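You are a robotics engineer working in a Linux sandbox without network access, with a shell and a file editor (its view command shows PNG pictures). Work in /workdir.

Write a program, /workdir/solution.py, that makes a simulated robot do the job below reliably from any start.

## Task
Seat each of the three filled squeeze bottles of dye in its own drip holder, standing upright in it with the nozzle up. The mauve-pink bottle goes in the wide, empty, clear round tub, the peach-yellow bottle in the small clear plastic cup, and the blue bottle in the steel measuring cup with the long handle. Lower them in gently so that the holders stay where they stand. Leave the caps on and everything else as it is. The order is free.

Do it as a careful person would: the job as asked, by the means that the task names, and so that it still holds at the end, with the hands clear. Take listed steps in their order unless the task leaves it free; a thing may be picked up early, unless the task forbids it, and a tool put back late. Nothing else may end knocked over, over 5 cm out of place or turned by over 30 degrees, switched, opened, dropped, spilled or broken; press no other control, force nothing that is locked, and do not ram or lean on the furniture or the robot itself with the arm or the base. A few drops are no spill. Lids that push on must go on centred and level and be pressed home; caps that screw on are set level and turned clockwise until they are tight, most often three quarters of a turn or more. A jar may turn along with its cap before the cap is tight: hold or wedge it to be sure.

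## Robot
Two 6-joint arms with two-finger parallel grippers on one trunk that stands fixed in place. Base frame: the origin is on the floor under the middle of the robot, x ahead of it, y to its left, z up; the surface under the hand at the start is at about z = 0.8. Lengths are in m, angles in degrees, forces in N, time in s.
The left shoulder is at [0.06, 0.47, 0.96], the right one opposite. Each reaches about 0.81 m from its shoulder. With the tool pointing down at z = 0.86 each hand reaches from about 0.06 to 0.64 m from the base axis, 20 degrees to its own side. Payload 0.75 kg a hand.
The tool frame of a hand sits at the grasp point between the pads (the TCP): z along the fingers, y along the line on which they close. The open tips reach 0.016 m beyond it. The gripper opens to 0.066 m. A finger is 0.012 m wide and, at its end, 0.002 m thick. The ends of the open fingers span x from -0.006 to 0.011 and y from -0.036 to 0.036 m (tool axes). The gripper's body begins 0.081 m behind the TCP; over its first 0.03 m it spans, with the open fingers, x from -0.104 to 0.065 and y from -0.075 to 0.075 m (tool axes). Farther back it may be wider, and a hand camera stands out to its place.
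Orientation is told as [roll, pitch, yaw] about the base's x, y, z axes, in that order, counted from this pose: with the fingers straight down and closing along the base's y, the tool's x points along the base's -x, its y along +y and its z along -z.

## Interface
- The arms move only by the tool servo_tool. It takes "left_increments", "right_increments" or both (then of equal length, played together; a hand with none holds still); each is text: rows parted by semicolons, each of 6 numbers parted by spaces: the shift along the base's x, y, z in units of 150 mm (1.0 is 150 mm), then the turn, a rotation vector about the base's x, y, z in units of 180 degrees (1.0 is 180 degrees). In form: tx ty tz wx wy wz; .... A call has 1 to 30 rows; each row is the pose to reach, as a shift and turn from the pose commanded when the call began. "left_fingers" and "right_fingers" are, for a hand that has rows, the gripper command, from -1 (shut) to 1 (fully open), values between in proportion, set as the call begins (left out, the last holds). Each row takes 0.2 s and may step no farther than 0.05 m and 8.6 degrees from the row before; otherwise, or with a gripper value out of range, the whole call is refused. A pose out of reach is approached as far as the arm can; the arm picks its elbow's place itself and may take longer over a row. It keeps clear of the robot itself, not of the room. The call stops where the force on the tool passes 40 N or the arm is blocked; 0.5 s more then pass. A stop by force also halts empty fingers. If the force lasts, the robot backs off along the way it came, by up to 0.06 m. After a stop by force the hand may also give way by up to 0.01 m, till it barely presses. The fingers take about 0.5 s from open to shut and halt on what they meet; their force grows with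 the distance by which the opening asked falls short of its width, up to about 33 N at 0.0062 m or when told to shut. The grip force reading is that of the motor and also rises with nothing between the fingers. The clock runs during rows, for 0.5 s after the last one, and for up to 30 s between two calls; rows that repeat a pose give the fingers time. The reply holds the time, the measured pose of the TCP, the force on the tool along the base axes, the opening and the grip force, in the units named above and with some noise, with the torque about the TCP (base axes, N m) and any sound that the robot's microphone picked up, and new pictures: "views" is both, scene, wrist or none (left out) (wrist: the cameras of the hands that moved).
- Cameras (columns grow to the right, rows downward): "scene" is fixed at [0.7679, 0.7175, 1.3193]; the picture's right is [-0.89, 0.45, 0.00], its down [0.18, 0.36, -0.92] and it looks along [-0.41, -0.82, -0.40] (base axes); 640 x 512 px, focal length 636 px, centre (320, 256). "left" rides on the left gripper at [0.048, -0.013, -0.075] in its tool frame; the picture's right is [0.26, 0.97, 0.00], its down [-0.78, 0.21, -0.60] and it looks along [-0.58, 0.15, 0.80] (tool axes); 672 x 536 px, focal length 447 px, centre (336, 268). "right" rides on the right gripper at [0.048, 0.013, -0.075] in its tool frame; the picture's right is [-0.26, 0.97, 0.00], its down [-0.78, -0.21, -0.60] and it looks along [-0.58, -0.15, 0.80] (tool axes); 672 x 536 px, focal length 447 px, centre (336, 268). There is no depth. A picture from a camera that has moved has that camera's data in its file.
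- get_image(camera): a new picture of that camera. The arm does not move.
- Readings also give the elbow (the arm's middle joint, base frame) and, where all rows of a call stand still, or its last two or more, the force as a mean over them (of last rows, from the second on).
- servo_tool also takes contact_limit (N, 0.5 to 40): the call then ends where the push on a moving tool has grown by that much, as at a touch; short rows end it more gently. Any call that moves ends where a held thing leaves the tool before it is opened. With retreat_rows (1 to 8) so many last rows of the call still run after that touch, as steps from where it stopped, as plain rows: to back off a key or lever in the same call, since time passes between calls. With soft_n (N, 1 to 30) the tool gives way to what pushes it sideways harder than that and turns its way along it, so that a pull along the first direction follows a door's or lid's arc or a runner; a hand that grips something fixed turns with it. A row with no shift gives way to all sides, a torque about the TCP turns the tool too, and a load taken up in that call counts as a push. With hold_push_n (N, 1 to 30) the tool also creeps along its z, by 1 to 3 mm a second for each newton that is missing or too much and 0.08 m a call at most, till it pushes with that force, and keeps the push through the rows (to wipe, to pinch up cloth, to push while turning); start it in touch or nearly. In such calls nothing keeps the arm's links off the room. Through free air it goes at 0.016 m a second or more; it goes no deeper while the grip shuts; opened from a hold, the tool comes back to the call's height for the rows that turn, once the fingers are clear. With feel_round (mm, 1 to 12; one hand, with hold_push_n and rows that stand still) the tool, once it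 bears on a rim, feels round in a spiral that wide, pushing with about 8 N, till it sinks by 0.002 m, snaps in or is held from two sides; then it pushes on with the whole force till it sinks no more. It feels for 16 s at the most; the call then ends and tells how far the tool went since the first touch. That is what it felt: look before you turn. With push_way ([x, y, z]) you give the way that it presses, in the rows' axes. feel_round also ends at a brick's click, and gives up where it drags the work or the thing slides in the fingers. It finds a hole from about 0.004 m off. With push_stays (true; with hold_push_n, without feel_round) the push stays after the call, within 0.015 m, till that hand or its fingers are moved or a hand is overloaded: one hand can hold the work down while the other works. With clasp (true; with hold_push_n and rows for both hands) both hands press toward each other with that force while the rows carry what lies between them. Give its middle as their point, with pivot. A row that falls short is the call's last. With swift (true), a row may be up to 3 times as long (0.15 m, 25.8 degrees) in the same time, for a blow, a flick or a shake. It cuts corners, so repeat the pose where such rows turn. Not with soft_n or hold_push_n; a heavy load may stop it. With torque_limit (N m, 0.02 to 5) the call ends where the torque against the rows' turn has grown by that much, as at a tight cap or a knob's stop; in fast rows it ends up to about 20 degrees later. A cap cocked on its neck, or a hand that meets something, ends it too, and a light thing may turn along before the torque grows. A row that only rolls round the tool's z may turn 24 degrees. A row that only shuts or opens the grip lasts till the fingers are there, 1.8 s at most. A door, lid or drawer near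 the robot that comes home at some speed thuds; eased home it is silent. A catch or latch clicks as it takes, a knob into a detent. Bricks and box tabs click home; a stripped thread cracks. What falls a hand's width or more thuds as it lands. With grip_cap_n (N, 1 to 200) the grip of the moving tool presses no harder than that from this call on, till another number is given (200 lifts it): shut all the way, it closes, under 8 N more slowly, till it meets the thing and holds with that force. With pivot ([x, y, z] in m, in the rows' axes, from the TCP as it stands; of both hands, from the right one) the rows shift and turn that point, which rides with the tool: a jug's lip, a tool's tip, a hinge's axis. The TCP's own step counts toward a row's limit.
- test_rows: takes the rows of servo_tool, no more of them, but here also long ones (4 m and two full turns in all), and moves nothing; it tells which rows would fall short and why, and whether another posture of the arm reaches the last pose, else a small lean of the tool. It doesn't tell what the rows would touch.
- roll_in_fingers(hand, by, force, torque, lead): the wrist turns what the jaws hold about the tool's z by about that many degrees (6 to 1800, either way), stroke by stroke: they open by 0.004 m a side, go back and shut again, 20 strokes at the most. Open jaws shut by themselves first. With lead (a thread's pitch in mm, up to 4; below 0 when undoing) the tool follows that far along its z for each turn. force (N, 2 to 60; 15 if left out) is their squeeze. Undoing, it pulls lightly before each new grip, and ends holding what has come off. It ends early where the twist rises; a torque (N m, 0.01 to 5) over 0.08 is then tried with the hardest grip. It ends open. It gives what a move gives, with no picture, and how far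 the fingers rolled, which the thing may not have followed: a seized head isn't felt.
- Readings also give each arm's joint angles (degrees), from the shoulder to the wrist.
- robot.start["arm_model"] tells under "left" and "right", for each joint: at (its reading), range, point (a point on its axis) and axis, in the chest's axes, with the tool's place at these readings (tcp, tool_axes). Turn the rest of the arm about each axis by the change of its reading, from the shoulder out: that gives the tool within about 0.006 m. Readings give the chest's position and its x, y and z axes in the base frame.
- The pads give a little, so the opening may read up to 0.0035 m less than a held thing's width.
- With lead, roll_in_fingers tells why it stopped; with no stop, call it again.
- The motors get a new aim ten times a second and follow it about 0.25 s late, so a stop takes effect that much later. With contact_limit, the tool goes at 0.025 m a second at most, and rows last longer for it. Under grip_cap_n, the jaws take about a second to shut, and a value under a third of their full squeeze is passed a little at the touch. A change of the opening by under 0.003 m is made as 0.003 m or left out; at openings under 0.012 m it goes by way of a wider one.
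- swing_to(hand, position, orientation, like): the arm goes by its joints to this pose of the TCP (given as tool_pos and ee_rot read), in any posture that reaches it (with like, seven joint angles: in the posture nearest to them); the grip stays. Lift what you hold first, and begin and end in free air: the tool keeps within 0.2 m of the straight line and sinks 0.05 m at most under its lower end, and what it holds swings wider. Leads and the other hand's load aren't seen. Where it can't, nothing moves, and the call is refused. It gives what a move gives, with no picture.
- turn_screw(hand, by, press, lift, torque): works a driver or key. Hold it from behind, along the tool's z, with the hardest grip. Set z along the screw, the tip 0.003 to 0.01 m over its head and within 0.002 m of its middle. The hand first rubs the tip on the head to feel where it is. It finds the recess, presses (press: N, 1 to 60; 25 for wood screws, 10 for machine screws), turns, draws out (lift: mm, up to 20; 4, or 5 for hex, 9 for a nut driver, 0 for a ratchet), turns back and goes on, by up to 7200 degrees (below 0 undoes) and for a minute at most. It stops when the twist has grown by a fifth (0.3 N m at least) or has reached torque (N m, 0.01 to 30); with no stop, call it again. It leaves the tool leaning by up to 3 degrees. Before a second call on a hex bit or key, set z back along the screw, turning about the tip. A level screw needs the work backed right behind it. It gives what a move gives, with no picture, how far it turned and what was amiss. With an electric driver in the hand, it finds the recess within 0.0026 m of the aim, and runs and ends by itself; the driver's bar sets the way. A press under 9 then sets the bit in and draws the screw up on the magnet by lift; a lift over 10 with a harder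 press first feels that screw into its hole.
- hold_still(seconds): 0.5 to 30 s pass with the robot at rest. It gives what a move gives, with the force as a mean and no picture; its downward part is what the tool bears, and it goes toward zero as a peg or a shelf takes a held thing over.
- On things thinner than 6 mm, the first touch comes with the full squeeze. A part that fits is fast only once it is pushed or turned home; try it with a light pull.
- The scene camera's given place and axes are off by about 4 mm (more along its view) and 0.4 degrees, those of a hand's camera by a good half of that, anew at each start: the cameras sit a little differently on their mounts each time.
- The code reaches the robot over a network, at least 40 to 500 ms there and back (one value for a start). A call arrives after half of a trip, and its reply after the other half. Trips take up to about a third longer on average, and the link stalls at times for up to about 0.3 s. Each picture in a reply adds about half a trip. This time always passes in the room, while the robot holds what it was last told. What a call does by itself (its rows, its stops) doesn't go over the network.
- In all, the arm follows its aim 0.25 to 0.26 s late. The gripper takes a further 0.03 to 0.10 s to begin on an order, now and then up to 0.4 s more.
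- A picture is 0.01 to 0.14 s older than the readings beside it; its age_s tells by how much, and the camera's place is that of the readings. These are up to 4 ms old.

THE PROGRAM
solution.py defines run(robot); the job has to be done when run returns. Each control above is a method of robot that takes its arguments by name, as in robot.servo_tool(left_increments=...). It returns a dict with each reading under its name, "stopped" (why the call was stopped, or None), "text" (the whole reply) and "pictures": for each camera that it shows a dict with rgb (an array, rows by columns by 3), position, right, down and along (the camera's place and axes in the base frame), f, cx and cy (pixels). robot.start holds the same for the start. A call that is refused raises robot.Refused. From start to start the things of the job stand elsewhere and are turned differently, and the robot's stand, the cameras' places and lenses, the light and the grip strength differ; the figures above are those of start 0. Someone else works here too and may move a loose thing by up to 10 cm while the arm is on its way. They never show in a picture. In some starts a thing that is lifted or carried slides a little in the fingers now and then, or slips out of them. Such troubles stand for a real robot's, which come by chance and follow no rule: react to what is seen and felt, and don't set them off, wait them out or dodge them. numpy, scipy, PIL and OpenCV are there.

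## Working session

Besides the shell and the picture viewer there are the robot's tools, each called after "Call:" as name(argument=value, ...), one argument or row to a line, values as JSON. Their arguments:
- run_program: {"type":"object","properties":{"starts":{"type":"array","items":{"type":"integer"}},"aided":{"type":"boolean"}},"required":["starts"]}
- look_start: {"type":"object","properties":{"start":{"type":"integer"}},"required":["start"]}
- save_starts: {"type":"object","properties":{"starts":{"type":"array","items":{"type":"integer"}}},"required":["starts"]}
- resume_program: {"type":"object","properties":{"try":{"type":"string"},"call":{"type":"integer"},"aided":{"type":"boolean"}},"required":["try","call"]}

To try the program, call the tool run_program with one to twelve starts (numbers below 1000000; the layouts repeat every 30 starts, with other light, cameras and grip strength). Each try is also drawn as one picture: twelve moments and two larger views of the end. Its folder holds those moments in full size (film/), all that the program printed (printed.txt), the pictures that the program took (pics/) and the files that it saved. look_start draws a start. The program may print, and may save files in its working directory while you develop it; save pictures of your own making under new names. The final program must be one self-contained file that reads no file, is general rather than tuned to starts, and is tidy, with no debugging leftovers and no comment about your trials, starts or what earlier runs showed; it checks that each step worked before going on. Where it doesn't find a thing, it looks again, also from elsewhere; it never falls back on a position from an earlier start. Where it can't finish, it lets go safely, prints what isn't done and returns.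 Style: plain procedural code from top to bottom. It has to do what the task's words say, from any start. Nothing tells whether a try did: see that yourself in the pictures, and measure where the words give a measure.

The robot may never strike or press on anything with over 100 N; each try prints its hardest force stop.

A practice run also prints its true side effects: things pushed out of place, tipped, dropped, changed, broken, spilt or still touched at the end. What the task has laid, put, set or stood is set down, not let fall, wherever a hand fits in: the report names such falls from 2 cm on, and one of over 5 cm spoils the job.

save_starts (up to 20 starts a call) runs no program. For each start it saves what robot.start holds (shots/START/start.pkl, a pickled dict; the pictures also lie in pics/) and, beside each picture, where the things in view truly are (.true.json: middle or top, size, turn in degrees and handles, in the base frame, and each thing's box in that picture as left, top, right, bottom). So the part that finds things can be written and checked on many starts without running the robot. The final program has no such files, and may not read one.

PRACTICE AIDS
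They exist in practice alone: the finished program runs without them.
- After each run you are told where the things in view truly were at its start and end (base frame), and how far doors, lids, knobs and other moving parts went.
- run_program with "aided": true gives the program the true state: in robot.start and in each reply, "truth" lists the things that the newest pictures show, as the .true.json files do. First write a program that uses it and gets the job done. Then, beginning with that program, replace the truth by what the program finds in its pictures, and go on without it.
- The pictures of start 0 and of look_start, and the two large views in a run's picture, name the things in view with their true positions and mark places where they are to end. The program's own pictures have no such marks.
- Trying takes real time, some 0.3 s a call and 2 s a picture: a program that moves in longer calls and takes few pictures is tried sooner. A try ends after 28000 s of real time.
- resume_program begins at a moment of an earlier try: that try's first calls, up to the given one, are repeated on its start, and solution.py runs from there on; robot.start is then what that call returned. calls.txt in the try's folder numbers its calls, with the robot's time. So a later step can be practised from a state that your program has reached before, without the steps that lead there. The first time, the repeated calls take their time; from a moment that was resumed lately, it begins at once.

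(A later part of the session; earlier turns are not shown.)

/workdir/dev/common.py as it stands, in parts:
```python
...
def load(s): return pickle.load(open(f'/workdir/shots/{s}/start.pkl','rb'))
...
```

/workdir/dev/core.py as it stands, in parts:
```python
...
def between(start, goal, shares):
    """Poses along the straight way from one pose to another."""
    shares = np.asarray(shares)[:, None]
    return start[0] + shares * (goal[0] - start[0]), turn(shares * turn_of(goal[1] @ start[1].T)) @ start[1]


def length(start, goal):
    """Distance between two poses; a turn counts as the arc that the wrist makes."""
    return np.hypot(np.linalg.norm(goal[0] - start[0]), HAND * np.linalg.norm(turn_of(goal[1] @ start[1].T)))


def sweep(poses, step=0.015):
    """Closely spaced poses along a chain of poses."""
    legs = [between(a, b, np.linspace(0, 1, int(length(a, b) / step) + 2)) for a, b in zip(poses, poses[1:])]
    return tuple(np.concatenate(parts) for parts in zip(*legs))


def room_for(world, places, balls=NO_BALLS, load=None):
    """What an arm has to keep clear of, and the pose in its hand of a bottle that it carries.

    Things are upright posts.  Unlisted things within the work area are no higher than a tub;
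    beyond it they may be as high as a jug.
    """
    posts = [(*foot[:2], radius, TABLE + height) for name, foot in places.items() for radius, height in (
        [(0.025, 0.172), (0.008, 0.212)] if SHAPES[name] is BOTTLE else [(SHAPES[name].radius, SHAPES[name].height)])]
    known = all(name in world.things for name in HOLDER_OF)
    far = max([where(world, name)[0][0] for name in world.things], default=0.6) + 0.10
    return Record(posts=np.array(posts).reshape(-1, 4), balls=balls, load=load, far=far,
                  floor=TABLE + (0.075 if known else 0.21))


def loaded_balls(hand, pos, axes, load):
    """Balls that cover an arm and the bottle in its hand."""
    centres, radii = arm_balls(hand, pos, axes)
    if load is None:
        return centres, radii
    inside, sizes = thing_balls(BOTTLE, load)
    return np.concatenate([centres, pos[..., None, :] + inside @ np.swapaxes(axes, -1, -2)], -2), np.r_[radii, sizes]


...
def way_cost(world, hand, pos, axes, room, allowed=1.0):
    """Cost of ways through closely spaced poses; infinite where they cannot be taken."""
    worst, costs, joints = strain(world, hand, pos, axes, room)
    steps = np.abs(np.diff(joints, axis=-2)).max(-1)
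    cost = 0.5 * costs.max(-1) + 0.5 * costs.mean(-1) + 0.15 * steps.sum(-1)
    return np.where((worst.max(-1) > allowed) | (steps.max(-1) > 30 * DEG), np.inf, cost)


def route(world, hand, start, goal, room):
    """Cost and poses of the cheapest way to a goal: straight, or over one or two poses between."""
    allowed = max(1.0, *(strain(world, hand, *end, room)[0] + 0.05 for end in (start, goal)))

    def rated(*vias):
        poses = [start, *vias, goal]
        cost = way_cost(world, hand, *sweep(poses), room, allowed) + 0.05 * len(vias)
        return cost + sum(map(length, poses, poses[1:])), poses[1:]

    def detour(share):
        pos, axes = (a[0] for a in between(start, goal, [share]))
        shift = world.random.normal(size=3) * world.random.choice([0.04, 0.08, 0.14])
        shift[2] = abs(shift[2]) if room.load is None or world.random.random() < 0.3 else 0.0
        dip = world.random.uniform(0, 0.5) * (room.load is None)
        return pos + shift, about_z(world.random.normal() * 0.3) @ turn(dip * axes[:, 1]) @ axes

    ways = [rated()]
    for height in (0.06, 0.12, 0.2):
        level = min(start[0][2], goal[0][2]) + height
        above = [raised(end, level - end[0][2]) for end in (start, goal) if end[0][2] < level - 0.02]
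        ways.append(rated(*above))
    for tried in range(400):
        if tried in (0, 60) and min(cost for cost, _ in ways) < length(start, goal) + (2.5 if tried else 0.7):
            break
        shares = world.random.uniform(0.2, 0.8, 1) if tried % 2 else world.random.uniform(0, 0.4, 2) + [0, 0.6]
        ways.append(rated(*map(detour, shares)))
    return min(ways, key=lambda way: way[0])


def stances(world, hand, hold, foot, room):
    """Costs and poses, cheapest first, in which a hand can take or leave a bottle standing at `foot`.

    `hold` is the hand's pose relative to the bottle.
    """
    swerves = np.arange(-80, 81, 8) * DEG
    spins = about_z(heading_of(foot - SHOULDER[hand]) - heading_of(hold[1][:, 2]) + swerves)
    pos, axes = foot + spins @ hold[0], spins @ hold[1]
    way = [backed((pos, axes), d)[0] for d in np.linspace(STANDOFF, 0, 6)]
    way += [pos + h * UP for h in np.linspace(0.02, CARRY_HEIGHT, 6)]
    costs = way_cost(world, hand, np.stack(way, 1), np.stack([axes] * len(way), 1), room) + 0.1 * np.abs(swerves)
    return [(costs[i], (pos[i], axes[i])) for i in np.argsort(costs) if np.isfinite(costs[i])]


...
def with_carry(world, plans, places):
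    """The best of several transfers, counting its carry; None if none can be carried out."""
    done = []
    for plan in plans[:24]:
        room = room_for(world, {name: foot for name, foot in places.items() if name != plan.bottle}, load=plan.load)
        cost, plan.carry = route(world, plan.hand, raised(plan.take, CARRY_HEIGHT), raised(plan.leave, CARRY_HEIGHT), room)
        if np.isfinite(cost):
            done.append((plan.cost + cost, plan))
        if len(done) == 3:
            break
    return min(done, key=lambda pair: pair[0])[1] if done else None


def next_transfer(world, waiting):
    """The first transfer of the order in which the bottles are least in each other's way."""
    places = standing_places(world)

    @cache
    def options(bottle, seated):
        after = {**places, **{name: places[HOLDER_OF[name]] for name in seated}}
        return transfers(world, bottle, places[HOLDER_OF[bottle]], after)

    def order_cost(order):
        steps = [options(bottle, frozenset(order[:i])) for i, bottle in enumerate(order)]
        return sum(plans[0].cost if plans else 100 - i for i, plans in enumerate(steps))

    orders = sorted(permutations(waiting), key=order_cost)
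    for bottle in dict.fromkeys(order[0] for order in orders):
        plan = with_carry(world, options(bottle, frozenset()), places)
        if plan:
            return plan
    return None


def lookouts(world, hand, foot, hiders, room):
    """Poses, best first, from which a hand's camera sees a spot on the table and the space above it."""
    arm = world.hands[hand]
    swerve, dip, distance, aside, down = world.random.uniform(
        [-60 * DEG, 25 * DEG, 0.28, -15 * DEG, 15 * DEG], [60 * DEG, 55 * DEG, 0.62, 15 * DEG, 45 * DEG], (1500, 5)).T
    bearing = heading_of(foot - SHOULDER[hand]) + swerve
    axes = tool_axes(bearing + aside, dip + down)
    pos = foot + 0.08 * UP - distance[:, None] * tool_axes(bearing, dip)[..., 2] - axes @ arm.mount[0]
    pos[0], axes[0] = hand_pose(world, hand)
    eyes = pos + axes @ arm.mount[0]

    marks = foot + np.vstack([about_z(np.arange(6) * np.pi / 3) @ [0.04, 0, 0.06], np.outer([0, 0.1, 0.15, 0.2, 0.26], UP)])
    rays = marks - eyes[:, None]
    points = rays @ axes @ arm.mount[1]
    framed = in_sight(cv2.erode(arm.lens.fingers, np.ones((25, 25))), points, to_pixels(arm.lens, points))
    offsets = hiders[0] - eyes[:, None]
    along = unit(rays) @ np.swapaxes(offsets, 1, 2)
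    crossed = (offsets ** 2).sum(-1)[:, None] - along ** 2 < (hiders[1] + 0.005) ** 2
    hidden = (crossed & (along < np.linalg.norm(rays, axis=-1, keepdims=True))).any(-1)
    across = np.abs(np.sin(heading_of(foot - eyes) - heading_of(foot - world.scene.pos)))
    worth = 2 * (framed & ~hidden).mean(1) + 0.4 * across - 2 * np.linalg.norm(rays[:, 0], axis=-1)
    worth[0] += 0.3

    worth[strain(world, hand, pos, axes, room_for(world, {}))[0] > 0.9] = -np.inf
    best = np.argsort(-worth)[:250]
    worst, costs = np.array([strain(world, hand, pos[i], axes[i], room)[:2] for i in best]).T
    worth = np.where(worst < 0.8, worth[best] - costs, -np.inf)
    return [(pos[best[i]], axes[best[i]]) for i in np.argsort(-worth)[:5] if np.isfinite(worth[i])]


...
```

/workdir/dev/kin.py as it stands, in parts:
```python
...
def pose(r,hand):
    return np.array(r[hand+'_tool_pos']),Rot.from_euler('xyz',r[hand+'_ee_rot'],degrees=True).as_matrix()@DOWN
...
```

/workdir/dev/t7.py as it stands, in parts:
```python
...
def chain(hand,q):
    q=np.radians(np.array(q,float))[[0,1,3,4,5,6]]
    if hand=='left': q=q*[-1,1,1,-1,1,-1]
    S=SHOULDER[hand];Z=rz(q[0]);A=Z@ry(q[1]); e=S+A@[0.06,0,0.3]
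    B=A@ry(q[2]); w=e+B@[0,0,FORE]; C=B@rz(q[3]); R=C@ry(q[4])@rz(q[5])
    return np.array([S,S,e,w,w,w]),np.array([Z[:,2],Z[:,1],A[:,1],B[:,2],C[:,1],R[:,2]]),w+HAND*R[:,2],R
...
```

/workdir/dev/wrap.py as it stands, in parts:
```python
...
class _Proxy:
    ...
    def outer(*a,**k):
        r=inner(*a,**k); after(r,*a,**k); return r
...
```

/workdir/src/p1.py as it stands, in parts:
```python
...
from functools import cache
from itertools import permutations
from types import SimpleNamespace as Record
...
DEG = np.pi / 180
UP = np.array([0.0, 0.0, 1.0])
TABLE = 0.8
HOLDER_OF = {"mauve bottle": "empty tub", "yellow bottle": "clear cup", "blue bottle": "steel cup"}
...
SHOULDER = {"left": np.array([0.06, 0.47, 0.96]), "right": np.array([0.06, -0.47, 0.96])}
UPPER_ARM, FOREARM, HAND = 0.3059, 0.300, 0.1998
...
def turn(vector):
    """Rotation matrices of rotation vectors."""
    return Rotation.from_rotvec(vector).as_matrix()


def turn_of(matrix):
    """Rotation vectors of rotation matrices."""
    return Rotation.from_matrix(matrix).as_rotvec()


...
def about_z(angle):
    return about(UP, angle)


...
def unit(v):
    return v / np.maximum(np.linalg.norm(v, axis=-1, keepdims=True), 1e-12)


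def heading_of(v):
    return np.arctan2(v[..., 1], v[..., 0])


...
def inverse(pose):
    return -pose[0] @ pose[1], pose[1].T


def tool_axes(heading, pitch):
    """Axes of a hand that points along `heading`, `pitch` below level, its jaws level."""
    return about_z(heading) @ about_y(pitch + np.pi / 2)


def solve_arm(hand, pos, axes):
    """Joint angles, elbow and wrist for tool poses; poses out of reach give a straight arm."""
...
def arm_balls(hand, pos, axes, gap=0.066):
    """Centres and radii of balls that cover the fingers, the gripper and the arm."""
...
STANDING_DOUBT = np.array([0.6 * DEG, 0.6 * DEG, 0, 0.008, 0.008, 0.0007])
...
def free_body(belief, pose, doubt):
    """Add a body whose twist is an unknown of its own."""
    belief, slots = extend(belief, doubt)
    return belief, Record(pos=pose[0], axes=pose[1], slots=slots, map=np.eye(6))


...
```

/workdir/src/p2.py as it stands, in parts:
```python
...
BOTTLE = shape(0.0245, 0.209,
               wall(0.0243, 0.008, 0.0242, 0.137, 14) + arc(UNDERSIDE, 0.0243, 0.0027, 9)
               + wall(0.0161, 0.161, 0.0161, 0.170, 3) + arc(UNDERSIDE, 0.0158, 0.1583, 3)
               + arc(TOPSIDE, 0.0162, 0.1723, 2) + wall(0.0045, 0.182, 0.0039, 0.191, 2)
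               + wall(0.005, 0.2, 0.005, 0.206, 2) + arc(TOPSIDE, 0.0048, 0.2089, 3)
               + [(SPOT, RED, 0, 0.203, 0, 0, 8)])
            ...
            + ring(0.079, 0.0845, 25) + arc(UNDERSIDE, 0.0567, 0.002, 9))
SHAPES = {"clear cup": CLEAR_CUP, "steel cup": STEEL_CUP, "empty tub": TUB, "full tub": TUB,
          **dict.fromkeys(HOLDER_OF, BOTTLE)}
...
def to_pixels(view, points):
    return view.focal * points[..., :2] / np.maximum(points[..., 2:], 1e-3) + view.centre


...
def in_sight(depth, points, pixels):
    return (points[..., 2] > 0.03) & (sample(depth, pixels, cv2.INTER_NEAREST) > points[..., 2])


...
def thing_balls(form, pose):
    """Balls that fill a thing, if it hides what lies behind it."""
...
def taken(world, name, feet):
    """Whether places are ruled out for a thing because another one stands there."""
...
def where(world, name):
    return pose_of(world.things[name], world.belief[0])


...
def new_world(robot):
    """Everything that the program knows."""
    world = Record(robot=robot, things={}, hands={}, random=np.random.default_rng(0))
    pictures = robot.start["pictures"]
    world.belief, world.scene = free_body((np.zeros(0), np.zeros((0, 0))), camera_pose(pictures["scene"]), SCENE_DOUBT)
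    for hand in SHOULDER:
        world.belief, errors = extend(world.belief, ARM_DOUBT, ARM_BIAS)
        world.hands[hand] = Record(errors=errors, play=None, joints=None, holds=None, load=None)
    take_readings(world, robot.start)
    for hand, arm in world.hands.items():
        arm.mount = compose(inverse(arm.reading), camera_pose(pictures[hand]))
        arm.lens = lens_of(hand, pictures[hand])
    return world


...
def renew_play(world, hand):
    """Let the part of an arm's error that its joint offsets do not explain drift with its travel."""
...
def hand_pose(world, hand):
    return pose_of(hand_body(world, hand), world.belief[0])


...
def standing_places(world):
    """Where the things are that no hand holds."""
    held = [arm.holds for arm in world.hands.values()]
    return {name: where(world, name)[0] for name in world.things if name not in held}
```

```bash
cd /workdir && cat > src/p3.py <<'E'
# ---------------------------------------------------------------- planning

GRIP_HEIGHT = 0.118  # of the grasp point above a bottle's bottom
LIFT_HEIGHT = 0.125  # of a lifted bottle's bottom above the table
HOVER = 0.045  # of a bottle's bottom above its holder's rim when it arrives
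STANDOFF = 0.10
PITCHES = np.arange(45, 19, -5) * DEG  # any steeper, and the nozzle would meet the gripper's body
LOW_FLOOR, HIGH_FLOOR = TABLE + 0.075, TABLE + 0.21  # over unlisted things, and over bottles not yet found
NO_BALLS = np.zeros((0, 3)), np.zeros(0)

# A nearly straight elbow makes the joints' friction read as a large force, so it counts most.
JOINT_LOW = np.array([-165, -98, 33, -160, 10, -165]) * DEG
JOINT_HIGH = np.array([165, 67, 160, 160, 123, 165]) * DEG
JOINT_COMFORT = np.array([20, 8, 28, 60, 22, 30]) * DEG
JOINT_WEIGHT = np.array([0.5, 0.5, 4.0, 0.5, 0.5, 0.5])

# Gaps to the things and the other arm, and to the floor.
LEAST_GAP, GOOD_GAP, GAP_WEIGHT = 0.006, np.array([0.045, 0.03]), np.array([1.5, 0.3])


def raised(pose, height):
    return pose[0] + height * UP, pose[1]


def backed(pose, distance):
    return pose[0] - distance * pose[1][..., 2], pose[1]


def between(start, goal, shares):
    """Poses along the straight way from one pose to another."""
    shares = np.asarray(shares)[:, None]
    return start[0] + shares * (goal[0] - start[0]), turn(shares * turn_of(goal[1] @ start[1].T)) @ start[1]


def length(start, goal):
    """Distance between two poses; a turn counts as the arc that the wrist makes."""
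    return np.hypot(np.linalg.norm(goal[0] - start[0]), HAND * np.linalg.norm(turn_of(goal[1] @ start[1].T)))


def sweep(poses, step=0.015):
    """Closely spaced poses along a chain of poses."""
    legs = [between(a, b, np.linspace(0, 1, int(length(a, b) / step) + 2)) for a, b in zip(poses, poses[1:])]
    return tuple(np.concatenate(parts) for parts in zip(*legs))


def without(places, name):
    return {other: foot for other, foot in places.items() if other != name}


def room_for(world, places, balls=NO_BALLS, load=None):
    """What an arm has to keep clear of, and the pose in its hand of a bottle that it carries.

    Things are upright posts.  Beyond the farthest of them, unlisted things may be as high as a jug.
    """
    posts = []
    for name, foot in places.items():
        form = SHAPES[name]
        parts = [(0.025, 0.172), (0.008, 0.212)] if form is BOTTLE else [(form.radius, form.height)]
        posts += [(*foot[:2], radius, TABLE + height) for radius, height in parts]
    far = max([0.5] + [where(world, name)[0][0] for name in world.things]) + 0.10
    return Record(posts=np.reshape(posts, (-1, 4)), balls=balls, load=load, far=far, floor=world.floor)


def loaded_balls(hand, pos, axes, load):
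    """Balls that cover an arm and the bottle in its hand."""
    centres, radii = arm_balls(hand, pos, axes)
    if load is None:
        return centres, radii
    inside, sizes = thing_balls(BOTTLE, load)
    return np.concatenate([centres, pos[..., None, :] + inside @ np.swapaxes(axes, -1, -2)], -2), np.r_[radii, sizes]


def clearance(hand, pos, axes, room):
    """Least distances of an arm and its load from the things in the room, and from its floor."""
    centres, radii = loaded_balls(hand, pos, axes, room.load)
    x, y, z = (centres[..., i, None] for i in range(3))
    aside = np.hypot(x - room.posts[:, 0], y - room.posts[:, 1]) - room.posts[:, 2]
    aside, above = np.concatenate([aside, room.far - x], -1), z - np.r_[room.posts[:, 3], TABLE + 0.27]
    gaps = np.where(np.minimum(aside, above) > 0, np.hypot(aside, above), np.maximum(aside, above)).min(-1)
    if len(room.balls[1]):
        apart = cdist(centres.reshape(-1, 3), room.balls[0]) - room.balls[1]
        gaps = np.minimum(gaps, apart.min(1).reshape(gaps.shape) - 0.025)
    return np.stack([(gaps - radii).min(-1), (z[..., 0] - room.floor - radii).min(-1)], -1)


def strain(world, hand, pos, axes, room):
    """How near poses come to each joint limit and obstacle (0 at ease, 1 at the limit), and their joints."""
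    errors = world.belief[0][world.hands[hand].errors]
    joints = solve_arm(hand, pos - axes @ errors[9:], axes)[0] - errors[:6]
    by_joints = 1 - np.minimum(joints - JOINT_LOW, JOINT_HIGH - joints) / JOINT_COMFORT
    by_gaps = (GOOD_GAP - clearance(hand, pos, axes, room)) / (GOOD_GAP - LEAST_GAP)
    return np.maximum(np.concatenate([by_joints, by_gaps], -1), 0), joints


def strain_cost(strains):
    return strains ** 2 @ np.r_[JOINT_WEIGHT, GAP_WEIGHT]


def way_cost(world, hand, pos, axes, room, allowed=1.0):
    """Cost of ways through closely spaced poses; infinite where they cannot be taken."""
    strains, joints = strain(world, hand, pos, axes, room)
    costs, steps = strain_cost(strains), np.abs(np.diff(joints, axis=-2)).max(-1)
    cost = 0.5 * costs.max(-1) + 0.5 * costs.mean(-1) + 0.15 * steps.sum(-1)
    return np.where((strains > allowed).any((-2, -1)) | (steps.max(-1) > 30 * DEG), np.inf, cost)


def route(world, hand, start, goal, room):
    """Cost and poses of the cheapest way to a goal: straight, or over one or two poses between."""
    allowed = np.maximum(1.0, np.max([strain(world, hand, *end, room)[0] for end in (start, goal)], 0) + 0.05)

    def rated(*vias):
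        poses = [start, *vias, goal]
        cost = way_cost(world, hand, *sweep(poses), room, allowed) + 0.05 * len(vias)
        return cost + sum(map(length, poses, poses[1:])), poses[1:]

    def detour(share):
        pos, axes = (a[0] for a in between(start, goal, [share]))
        shift = world.random.normal(size=3) * world.random.choice([0.04, 0.08, 0.14])
        shift[2] = abs(shift[2]) if room.load is None or world.random.random() < 0.3 else 0.0
        dip = world.random.uniform(0, 0.5) * (room.load is None)
        return pos + shift, about_z(world.random.normal() * 0.3) @ turn(dip * axes[:, 1]) @ axes

    ways = [rated()]
    for height in (0.06, 0.12, 0.2):
        level = min(start[0][2], goal[0][2]) + height
        above = [raised(end, level - end[0][2]) for end in (start, goal) if end[0][2] < level - 0.02]
        ways.append(rated(*above))
    for tried in range(400):
        if tried in (0, 100) and min(cost for cost, _ in ways) < length(start, goal) + (2.5 if tried else 0.5):
            break
        shares = world.random.uniform(0.2, 0.8, 1) if tried % 2 else world.random.uniform(0, 0.4, 2) + [0, 0.6]
        ways.append(rated(*map(detour, shares)))
    return min(ways, key=lambda way: way[0])


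def stances(world, hand, hold, foot, height, room):
    """Costs and poses, cheapest first, in which a hand can take or leave a bottle standing at `foot`.

    `hold` is the hand's pose relative to the bottle, which has to be free to rise by `height`.
    """
    swerves = np.arange(-80, 81, 5) * DEG
    spins = about_z(heading_of(foot - SHOULDER[hand]) - heading_of(hold[1][:, 2]) + swerves)
    pos, axes = foot + spins @ hold[0], spins @ hold[1]
    way = [backed((pos, axes), d)[0] for d in np.linspace(STANDOFF, 0, 6)]
    way += [pos + h * UP for h in np.linspace(0.02, height, 6)]
    costs = way_cost(world, hand, np.stack(way, 1), np.stack([axes] * len(way), 1), room) + 0.1 * np.abs(swerves)
    return [(costs[i], (pos[i], axes[i])) for i in np.argsort(costs) if np.isfinite(costs[i])]


def hover_height(holder):
    return SHAPES[holder].height + HOVER if holder else LIFT_HEIGHT


def transfers(world, bottle, places, spot=None):
    """Ways to take a bottle and stand it in its holder, or else on a spot: cheapest first, without the carry."""
    holder = HOLDER_OF[bottle] if spot is None else None
    target, room, found = places.get(holder, spot), room_for(world, without(places, bottle)), []
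    for hand, pitch in product(SHOULDER, PITCHES):
        hold = GRIP_HEIGHT * UP, tool_axes(0.0, pitch)
        takes = stances(world, hand, hold, places[bottle], LIFT_HEIGHT, room)[:12:3]
        leaves = stances(world, hand, hold, target, hover_height(holder), room)[:12:3]
        for (take_cost, take), (leave_cost, leave) in product(takes, leaves):
            twist = np.ptp([solve_arm(hand, *pose)[0][3] for pose in (take, leave)])
            found.append(Record(bottle=bottle, hand=hand, take=take, leave=leave, load=inverse(hold),
                                holder=holder, spot=places[bottle] if holder else spot,
                                cost=take_cost + leave_cost + 0.3 * twist + 0.5 * (PITCHES[0] - pitch)))
    return sorted(found, key=lambda plan: plan.cost)


def with_carry(world, plans):
    """The best of several transfers, counting its carry; None if none can be carried out."""
    done = []
    for plan in plans[:24]:
        room = room_for(world, without(standing_places(world), plan.bottle), load=plan.load)
        ends = raised(plan.take, LIFT_HEIGHT), raised(plan.leave, hover_height(plan.holder))
        cost = plan.cost + route(world, plan.hand, *ends, room)[0]
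        if np.isfinite(cost):
            done.append((cost, plan))
        if len(done) == 4:
            break
    return min(done, key=lambda pair: pair[0])[1] if done else None


def is_free(places, foot):
    """Whether there is room to stand a bottle at `foot`."""
    return all(np.linalg.norm((foot - other)[:2]) > SHAPES[name].radius + 0.04 for name, other in places.items())


def free_spots(world, places, count):
    """Places among the things where a bottle can be stood."""
    feet = np.array([foot for name, foot in places.items() if name != "full tub"])
    spots = world.random.dirichlet(np.full(len(feet), 0.5), 20 * count) @ feet
    return [np.r_[spot[:2], TABLE] for spot in spots if is_free(places, spot)][:count]


def relay(world, bottle):
    """A transfer to a free spot from which the bottle can be brought to its holder."""
    places, plans = standing_places(world), []
    for spot in free_spots(world, places, 20):
        onward = transfers(world, bottle, {**places, bottle: spot})
        for plan in transfers(world, bottle, places, spot)[:2] if onward else []:
            plan.cost += onward[0].cost
            plans.append(plan)
    return with_carry(world, sorted(plans, key=lambda plan: plan.cost))


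def next_transfer(world, waiting):
    """The first transfer of the order in which the bottles are least in each other's way."""
    places = standing_places(world)

    @cache
    def options(bottle, seated):
        return transfers(world, bottle, {**places, **{name: places[HOLDER_OF[name]] for name in seated}})

    def order_cost(order):
        steps = [options(bottle, frozenset(order[:i])) for i, bottle in enumerate(order)]
        return sum(plans[0].cost if plans else 100 - i for i, plans in enumerate(steps))

    firsts = dict.fromkeys(order[0] for order in sorted(permutations(waiting), key=order_cost))
    direct = (with_carry(world, options(bottle, frozenset())) for bottle in firsts)
    return next(filter(None, chain(direct, (relay(world, bottle) for bottle in firsts))), None)


def lookouts(world, hand, foot, hiders, room):
    """Poses, best first, from which a hand's camera sees a spot on the table and the space above it."""
    arm = world.hands[hand]
    swerve, dip, distance, aside, down = world.random.uniform(
        [-60 * DEG, 25 * DEG, 0.28, -15 * DEG, 15 * DEG], [60 * DEG, 55 * DEG, 0.62, 15 * DEG, 45 * DEG], (1500, 5)).T
    bearing = heading_of(foot - SHOULDER[hand]) + swerve
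    axes = tool_axes(bearing + aside, dip + down)
    pos = foot + 0.08 * UP - distance[:, None] * tool_axes(bearing, dip)[..., 2] - axes @ arm.mount[0]
    pos[0], axes[0] = hand_pose(world, hand)
    eyes = pos + axes @ arm.mount[0]

    round_it, above_it = about_z(np.arange(6) * np.pi / 3) @ [0.04, 0, 0.06], np.outer([0, 0.1, 0.15, 0.2, 0.26], UP)
    rays = foot + np.vstack([round_it, above_it]) - eyes[:, None]
    points = rays @ axes @ arm.mount[1]
    framed = in_sight(cv2.erode(arm.lens.fingers, np.ones((25, 25))), points, to_pixels(arm.lens, points))
    offsets = hiders[0] - eyes[:, None]
    along = unit(rays) @ np.swapaxes(offsets, 1, 2)
    crossed = (offsets ** 2).sum(-1)[:, None] - along ** 2 < (hiders[1] + 0.005) ** 2
    hidden = (crossed & (along < np.linalg.norm(rays, axis=-1, keepdims=True))).any(-1)
    across = np.abs(np.sin(heading_of(foot - eyes) - heading_of(foot - world.scene.pos)))
    worth = 2 * (framed & ~hidden).mean(1) + 0.4 * across - 2 * np.linalg.norm(rays[:, 0], axis=-1)
    worth[0] += 0.3

    worth[strain(world, hand, pos, axes, room_for(world, {}))[0].max(1) > 0.8] = -np.inf
    best = np.argsort(-worth)[:250]
    strains = np.array([strain(world, hand, pos[i], axes[i], room)[0] for i in best])
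    worth = np.where(strains.max(1) < 0.8, worth[best] - strain_cost(strains), -np.inf)
    return [(pos[best[i]], axes[best[i]]) for i in np.argsort(-worth)[:5] if np.isfinite(worth[i])]
E
sed -i 's/^from itertools import permutations/from itertools import chain, permutations, product/' src/p1.py
sed -i 's/world = Record(robot=robot, things={}, hands={}, random/world = Record(robot=robot, things={}, hands={}, floor=LOW_FLOOR, random/' src/p2.py
./build.sh dev/wrap.py; cat > dev/plan_t.py <<'E'
from surv import *
L=pickle.load(open('/workdir/dev/layouts.pkl','rb'))
RN={'tub':'empty tub','other tub':'full tub'}
def setup(T):
    w=new_world(Record(start=load(0)))
    for h in SHOULDER: renew_play(w,h)
    for n,c in T.items(): w.belief,w.things[RN.get(n,n)]=free_body(w.belief,(np.r_[c,0.8],np.eye(3)),STANDING_DOUBT)
    return w
def show(w,short=False):
    waiting=list(HOLDER_OF); t0=time.time(); out=[]
    while waiting and len(out)<6:
        p=next_transfer(w,waiting)
        if not p: out.append('  NO PLAN %s'%waiting); break
        places=standing_places(w); del places[p.bottle]; room=room_for(w,places); hh=hover_height(p.holder)
        def d(q,h):
            st,j=strain(w,p.hand,*sweep([backed(q,.1),q,raised(q,h)]),room)
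            return 'el %3.0f wr %2.0f gap %2.0f'%(j[:,2].min()/DEG,j[:,4].min()/DEG,1000*clearance(p.hand,*sweep([backed(q,.1),q,raised(q,h)]),room)[:,0].min())
        lr=room_for(w,places,load=p.load); c,way=route(w,p.hand,raised(p.take,LIFT_HEIGHT),raised(p.leave,hh),lr)
        cs=sweep([raised(p.take,LIFT_HEIGHT)]+way); j=strain(w,p.hand,*cs,lr)[1]
        out.append('  %-6s %-5s %s p%2.0f c%.1f | %s | %s | vias %d el %3.0f wr %2.0f gap %2.0f top %.2f'%(p.bottle[:6],p.hand,'' if p.holder else 'RELAY',-np.arcsin(p.take[1][2,2])/DEG,p.cost,d(p.take,LIFT_HEIGHT),d(p.leave,hh),len(way)-1,j[:,2].min()/DEG,j[:,4].min()/DEG,1000*clearance(p.hand,*cs,lr)[:,0].min(),cs[0][:,2].max()))
        if p.holder: waiting.remove(p.bottle); w.things[p.bottle]=w.things[HOLDER_OF[p.bottle]]
        else: w.belief,w.things[p.bottle]=free_body(w.belief,(p.spot,np.eye(3)),STANDING_DOUBT)
    return out,time.time()-t0
if __name__=='__main__':
  for s in map(int,sys.argv[1:]):
    out,t=show(setup(L[s])); print('layout',s,'t %.1f'%t); print('\n'.join(out))
E
cd dev; export OMP_NUM_THREADS=1; python3 plan_t.py 0 1 2 3 4 5 6 7 8 9 > t0.txt & python3 plan_t.py 10 11 12 13 14 15 16 17 18 19 > t1.txt; wait; cat t0.txt t1.txt
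```

```text
1202 dev/core.py
layout 0 t 2.9
  yellow right  p45 c0.6 | el  97 wr 46 gap 127 | el  85 wr 38 gap 23 | vias 0 el  85 wr 53 gap 35 top 1.04
  blue b right  p20 c1.1 | el  54 wr 49 gap 34 | el  56 wr 25 gap 54 | vias 1 el  54 wr 28 gap 35 top 1.04
  mauve  left   p45 c1.0 | el 100 wr 50 gap 80 | el  74 wr 44 gap 11 | vias 0 el  74 wr 61 gap 31 top 1.06
layout 1 t 2.1
  yellow right  p45 c0.8 | el 102 wr 72 gap 30 | el  82 wr 48 gap 23 | vias 0 el  82 wr 62 gap 35 top 1.04
  blue b right  p40 c0.4 | el  62 wr 32 gap 67 | el  86 wr 34 gap 51 | vias 0 el  62 wr 43 gap 35 top 1.04
  mauve  left   p45 c1.0 | el  86 wr 38 gap 51 | el  87 wr 47 gap 11 | vias 0 el  86 wr 53 gap 29 top 1.06
layout 2 t 2.3
  mauve  left   p45 c1.0 | el 102 wr 54 gap 51 | el  73 wr 45 gap 11 | vias 0 el  73 wr 61 gap 31 top 1.06
  yellow right  p45 c0.6 | el  94 wr 51 gap 97 | el  73 wr 45 gap 23 | vias 0 el  73 wr 59 gap 35 top 1.04
  blue b left   p25 c0.9 | el 101 wr 64 gap 155 | el  57 wr 36 gap 27 | vias 0 el  57 wr 41 gap 34 top 1.04
layout 3 t 2.1
  yellow right  p40 c0.7 | el 108 wr 56 gap 64 | el  82 wr 39 gap 23 | vias 0 el  82 wr 51 gap 35 top 1.04
  blue b left   p25 c0.7 | el  77 wr 58 gap 181 | el  58 wr 24 gap 53 | vias 0 el  58 wr 30 gap 35 top 1.04
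  mauve  left   p45 c1.1 | el 111 wr 69 gap 134 | el  66 wr 46 gap 11 | vias 0 el  66 wr 62 gap 32 top 1.06
layout 4 t 2.1
  mauve  left   p45 c1.0 | el  99 wr 41 gap 92 | el  80 wr 34 gap 11 | vias 0 el  80 wr 51 gap 32 top 1.06
  yellow right  p45 c0.7 | el 118 wr 51 gap 33 | el  97 wr 37 gap 23 | vias 0 el  97 wr 51 gap 35 top 1.04
  blue b right  p45 c0.4 | el 104 wr 41 gap 160 | el  90 wr 34 gap 51 | vias 0 el  90 wr 45 gap 35 top 1.04
layout 5 t 2.2
  mauve  left   p45 c1.0 | el  96 wr 59 gap 94 | el  75 wr 44 gap 11 | vias 0 el  75 wr 60 gap 30 top 1.06
  blue b right  p30 c0.7 | el  55 wr 25 gap 70 | el  70 wr 46 gap 37 | vias 0 el  55 wr 37 gap 35 top 1.04
  yellow right  p45 c0.7 | el 120 wr 51 gap 66 | el 100 wr 37 gap 23 | vias 0 el 100 wr 51 gap 35 top 1.04
layout 6 t 2.2
  mauve  left   p45 c1.1 | el 109 wr 62 gap 163 | el  65 wr 46 gap 11 | vias 0 el  65 wr 62 gap 32 top 1.06
  yellow right  p45 c0.6 | el  94 wr 37 gap 127 | el  85 wr 34 gap 23 | vias 0 el  85 wr 49 gap 35 top 1.04
  blue b right  p20 c1.0 | el  55 wr 25 gap 103 | el  56 wr 25 gap 54 | vias 0 el  55 wr 28 gap 35 top 1.04
layout 7 t 2.2
  mauve  left   p45 c1.0 | el  91 wr 42 gap 42 | el  59 wr 43 gap 11 | vias 0 el  59 wr 56 gap 27 top 1.06
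  yellow right  p45 c0.6 | el  93 wr 59 gap 44 | el  74 wr 45 gap 23 | vias 0 el  74 wr 59 gap 35 top 1.04
  blue b right  p45 c0.3 | el  88 wr 34 gap 100 | el  82 wr 35 gap 47 | vias 0 el  82 wr 47 gap 35 top 1.04
layout 8 t 2.2
  mauve  left   p45 c1.1 | el  98 wr 46 gap 86 | el  62 wr 34 gap 11 | vias 0 el  62 wr 52 gap 29 top 1.06
  blue b right  p35 c0.5 | el  99 wr 67 gap 82 | el  62 wr 31 gap 52 | vias 0 el  62 wr 41 gap 35 top 1.04
  yellow right  p45 c0.6 | el 110 wr 54 gap 73 | el  83 wr 39 gap 23 | vias 0 el  83 wr 53 gap 35 top 1.04
layout 9 t 2.2
  mauve  left   p45 c1.1 | el 111 wr 54 gap 55 | el  82 wr 52 gap 11 | vias 0 el  82 wr 66 gap 29 top 1.06
  yellow right  p45 c0.6 | el 109 wr 36 gap 64 | el 114 wr 36 gap 23 | vias 0 el 109 wr 51 gap 35 top 1.04
  blue b right  p45 c0.4 | el  87 wr 34 gap 46 | el  71 wr 30 gap 51 | vias 0 el  71 wr 43 gap 35 top 1.04
layout 10 t 2.3
  mauve  left   p40 c1.1 | el  89 wr 61 gap 44 | el  61 wr 46 gap 11 | vias 0 el  61 wr 61 gap 28 top 1.06
  yellow right  p45 c0.6 | el 119 wr 55 gap 124 | el  91 wr 38 gap 23 | vias 0 el  91 wr 52 gap 35 top 1.04
  blue b right  p45 c0.3 | el  78 wr 31 gap 111 | el  64 wr 44 gap 51 | vias 0 el  64 wr 47 gap 35 top 1.04
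layout 11 t 2.1
  mauve  left   p45 c1.0 | el 110 wr 62 gap 86 | el  72 wr 45 gap 11 | vias 0 el  72 wr 61 gap 31 top 1.06
  yellow right  p45 c0.7 | el 112 wr 62 gap 130 | el  68 wr 46 gap 23 | vias 0 el  68 wr 61 gap 35 top 1.04
  blue b right  p45 c0.3 | el  66 wr 34 gap 104 | el  88 wr 30 gap 51 | vias 0 el  66 wr 42 gap 35 top 1.04
layout 12 t 2.3
  mauve  left   p30 c1.2 | el  86 wr 51 gap 86 | el  54 wr 31 gap 12 | vias 0 el  54 wr 43 gap 29 top 1.06
  yellow right  p35 c0.7 | el 105 wr 63 gap 47 | el  65 wr 41 gap 24 | vias 0 el  65 wr 52 gap 35 top 1.04
  blue b right  p20 c1.1 | el  66 wr 49 gap 102 | el  54 wr 19 gap 50 | vias 0 el  54 wr 23 gap 35 top 1.04
layout 13 t 2.1
  mauve  left   p35 c1.1 | el 110 wr 63 gap 109 | el  65 wr 40 gap 12 | vias 0 el  65 wr 53 gap 31 top 1.06
  blue b right  p45 c0.4 | el  58 wr 40 gap 146 | el  71 wr 74 gap 47 | vias 0 el  58 wr 56 gap 35 top 1.04
  yellow right  p45 c0.7 | el 117 wr 55 gap 66 | el  87 wr 47 gap 23 | vias 0 el  87 wr 61 gap 35 top 1.04
layout 14 t 2.2
  mauve  left   p45 c1.1 | el 104 wr 46 gap 72 | el  67 wr 46 gap 11 | vias 0 el  67 wr 59 gap 29 top 1.06
  yellow right  p45 c0.6 | el 102 wr 46 gap 50 | el  88 wr 38 gap 23 | vias 0 el  88 wr 52 gap 35 top 1.04
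  blue b right  p45 c0.3 | el  89 wr 47 gap 91 | el  94 wr 33 gap 51 | vias 0 el  89 wr 44 gap 35 top 1.04
layout 15 t 2.2
  mauve  left   p45 c1.1 | el  98 wr 37 gap 40 | el  57 wr 40 gap 11 | vias 0 el  57 wr 51 gap 29 top 1.06
  yellow right  p45 c0.6 | el 102 wr 50 gap 83 | el  74 wr 49 gap 23 | vias 0 el  74 wr 63 gap 35 top 1.04
  blue b right  p45 c0.3 | el  67 wr 34 gap 72 | el  72 wr 30 gap 51 | vias 0 el  67 wr 43 gap 35 top 1.04
layout 16 t 2.2
  mauve  left   p45 c1.2 | el 121 wr 73 gap 120 | el  87 wr 51 gap 11 | vias 0 el  87 wr 66 gap 31 top 1.06
  yellow right  p45 c0.6 | el 104 wr 58 gap 45 | el  84 wr 47 gap 23 | vias 0 el  84 wr 61 gap 35 top 1.04
  blue b right  p45 c0.3 | el  80 wr 27 gap 94 | el  74 wr 33 gap 51 | vias 0 el  74 wr 44 gap 35 top 1.04
layout 17 t 2.2
  mauve  left   p45 c1.1 | el 113 wr 27 gap 37 | el  71 wr 45 gap 11 | vias 0 el  71 wr 42 gap 28 top 1.06
  yellow right  p45 c0.6 | el  89 wr 47 gap 54 | el  66 wr 42 gap 23 | vias 0 el  66 wr 58 gap 35 top 1.04
  blue b right  p45 c0.3 | el  68 wr 33 gap 158 | el  89 wr 30 gap 51 | vias 0 el  68 wr 41 gap 35 top 1.04
layout 18 t 2.1
  mauve  left   p45 c1.0 | el 110 wr 50 gap 56 | el  86 wr 38 gap 11 | vias 0 el  86 wr 54 gap 31 top 1.06
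  yellow right  p30 c0.7 | el  97 wr 61 gap 113 | el  61 wr 36 gap 24 | vias 0 el  61 wr 45 gap 35 top 1.04
  blue b right  p40 c0.3 | el  58 wr 29 gap 147 | el  64 wr 29 gap 51 | vias 0 el  58 wr 41 gap 35 top 1.04
layout 19 t 2.2
  yellow right  p25 c1.1 | el 120 wr 71 gap 109 | el  53 wr 19 gap 25 | vias 0 el  53 wr 28 gap 35 top 1.04
  mauve  left   p45 c1.0 | el 118 wr 66 gap 188 | el  69 wr 37 gap 11 | vias 0 el  69 wr 54 gap 32 top 1.06
  blue b right  p45 c0.3 | el  75 wr 32 gap 62 | el  88 wr 30 gap 51 | vias 0 el  75 wr 42 gap 35 top 1.04
```

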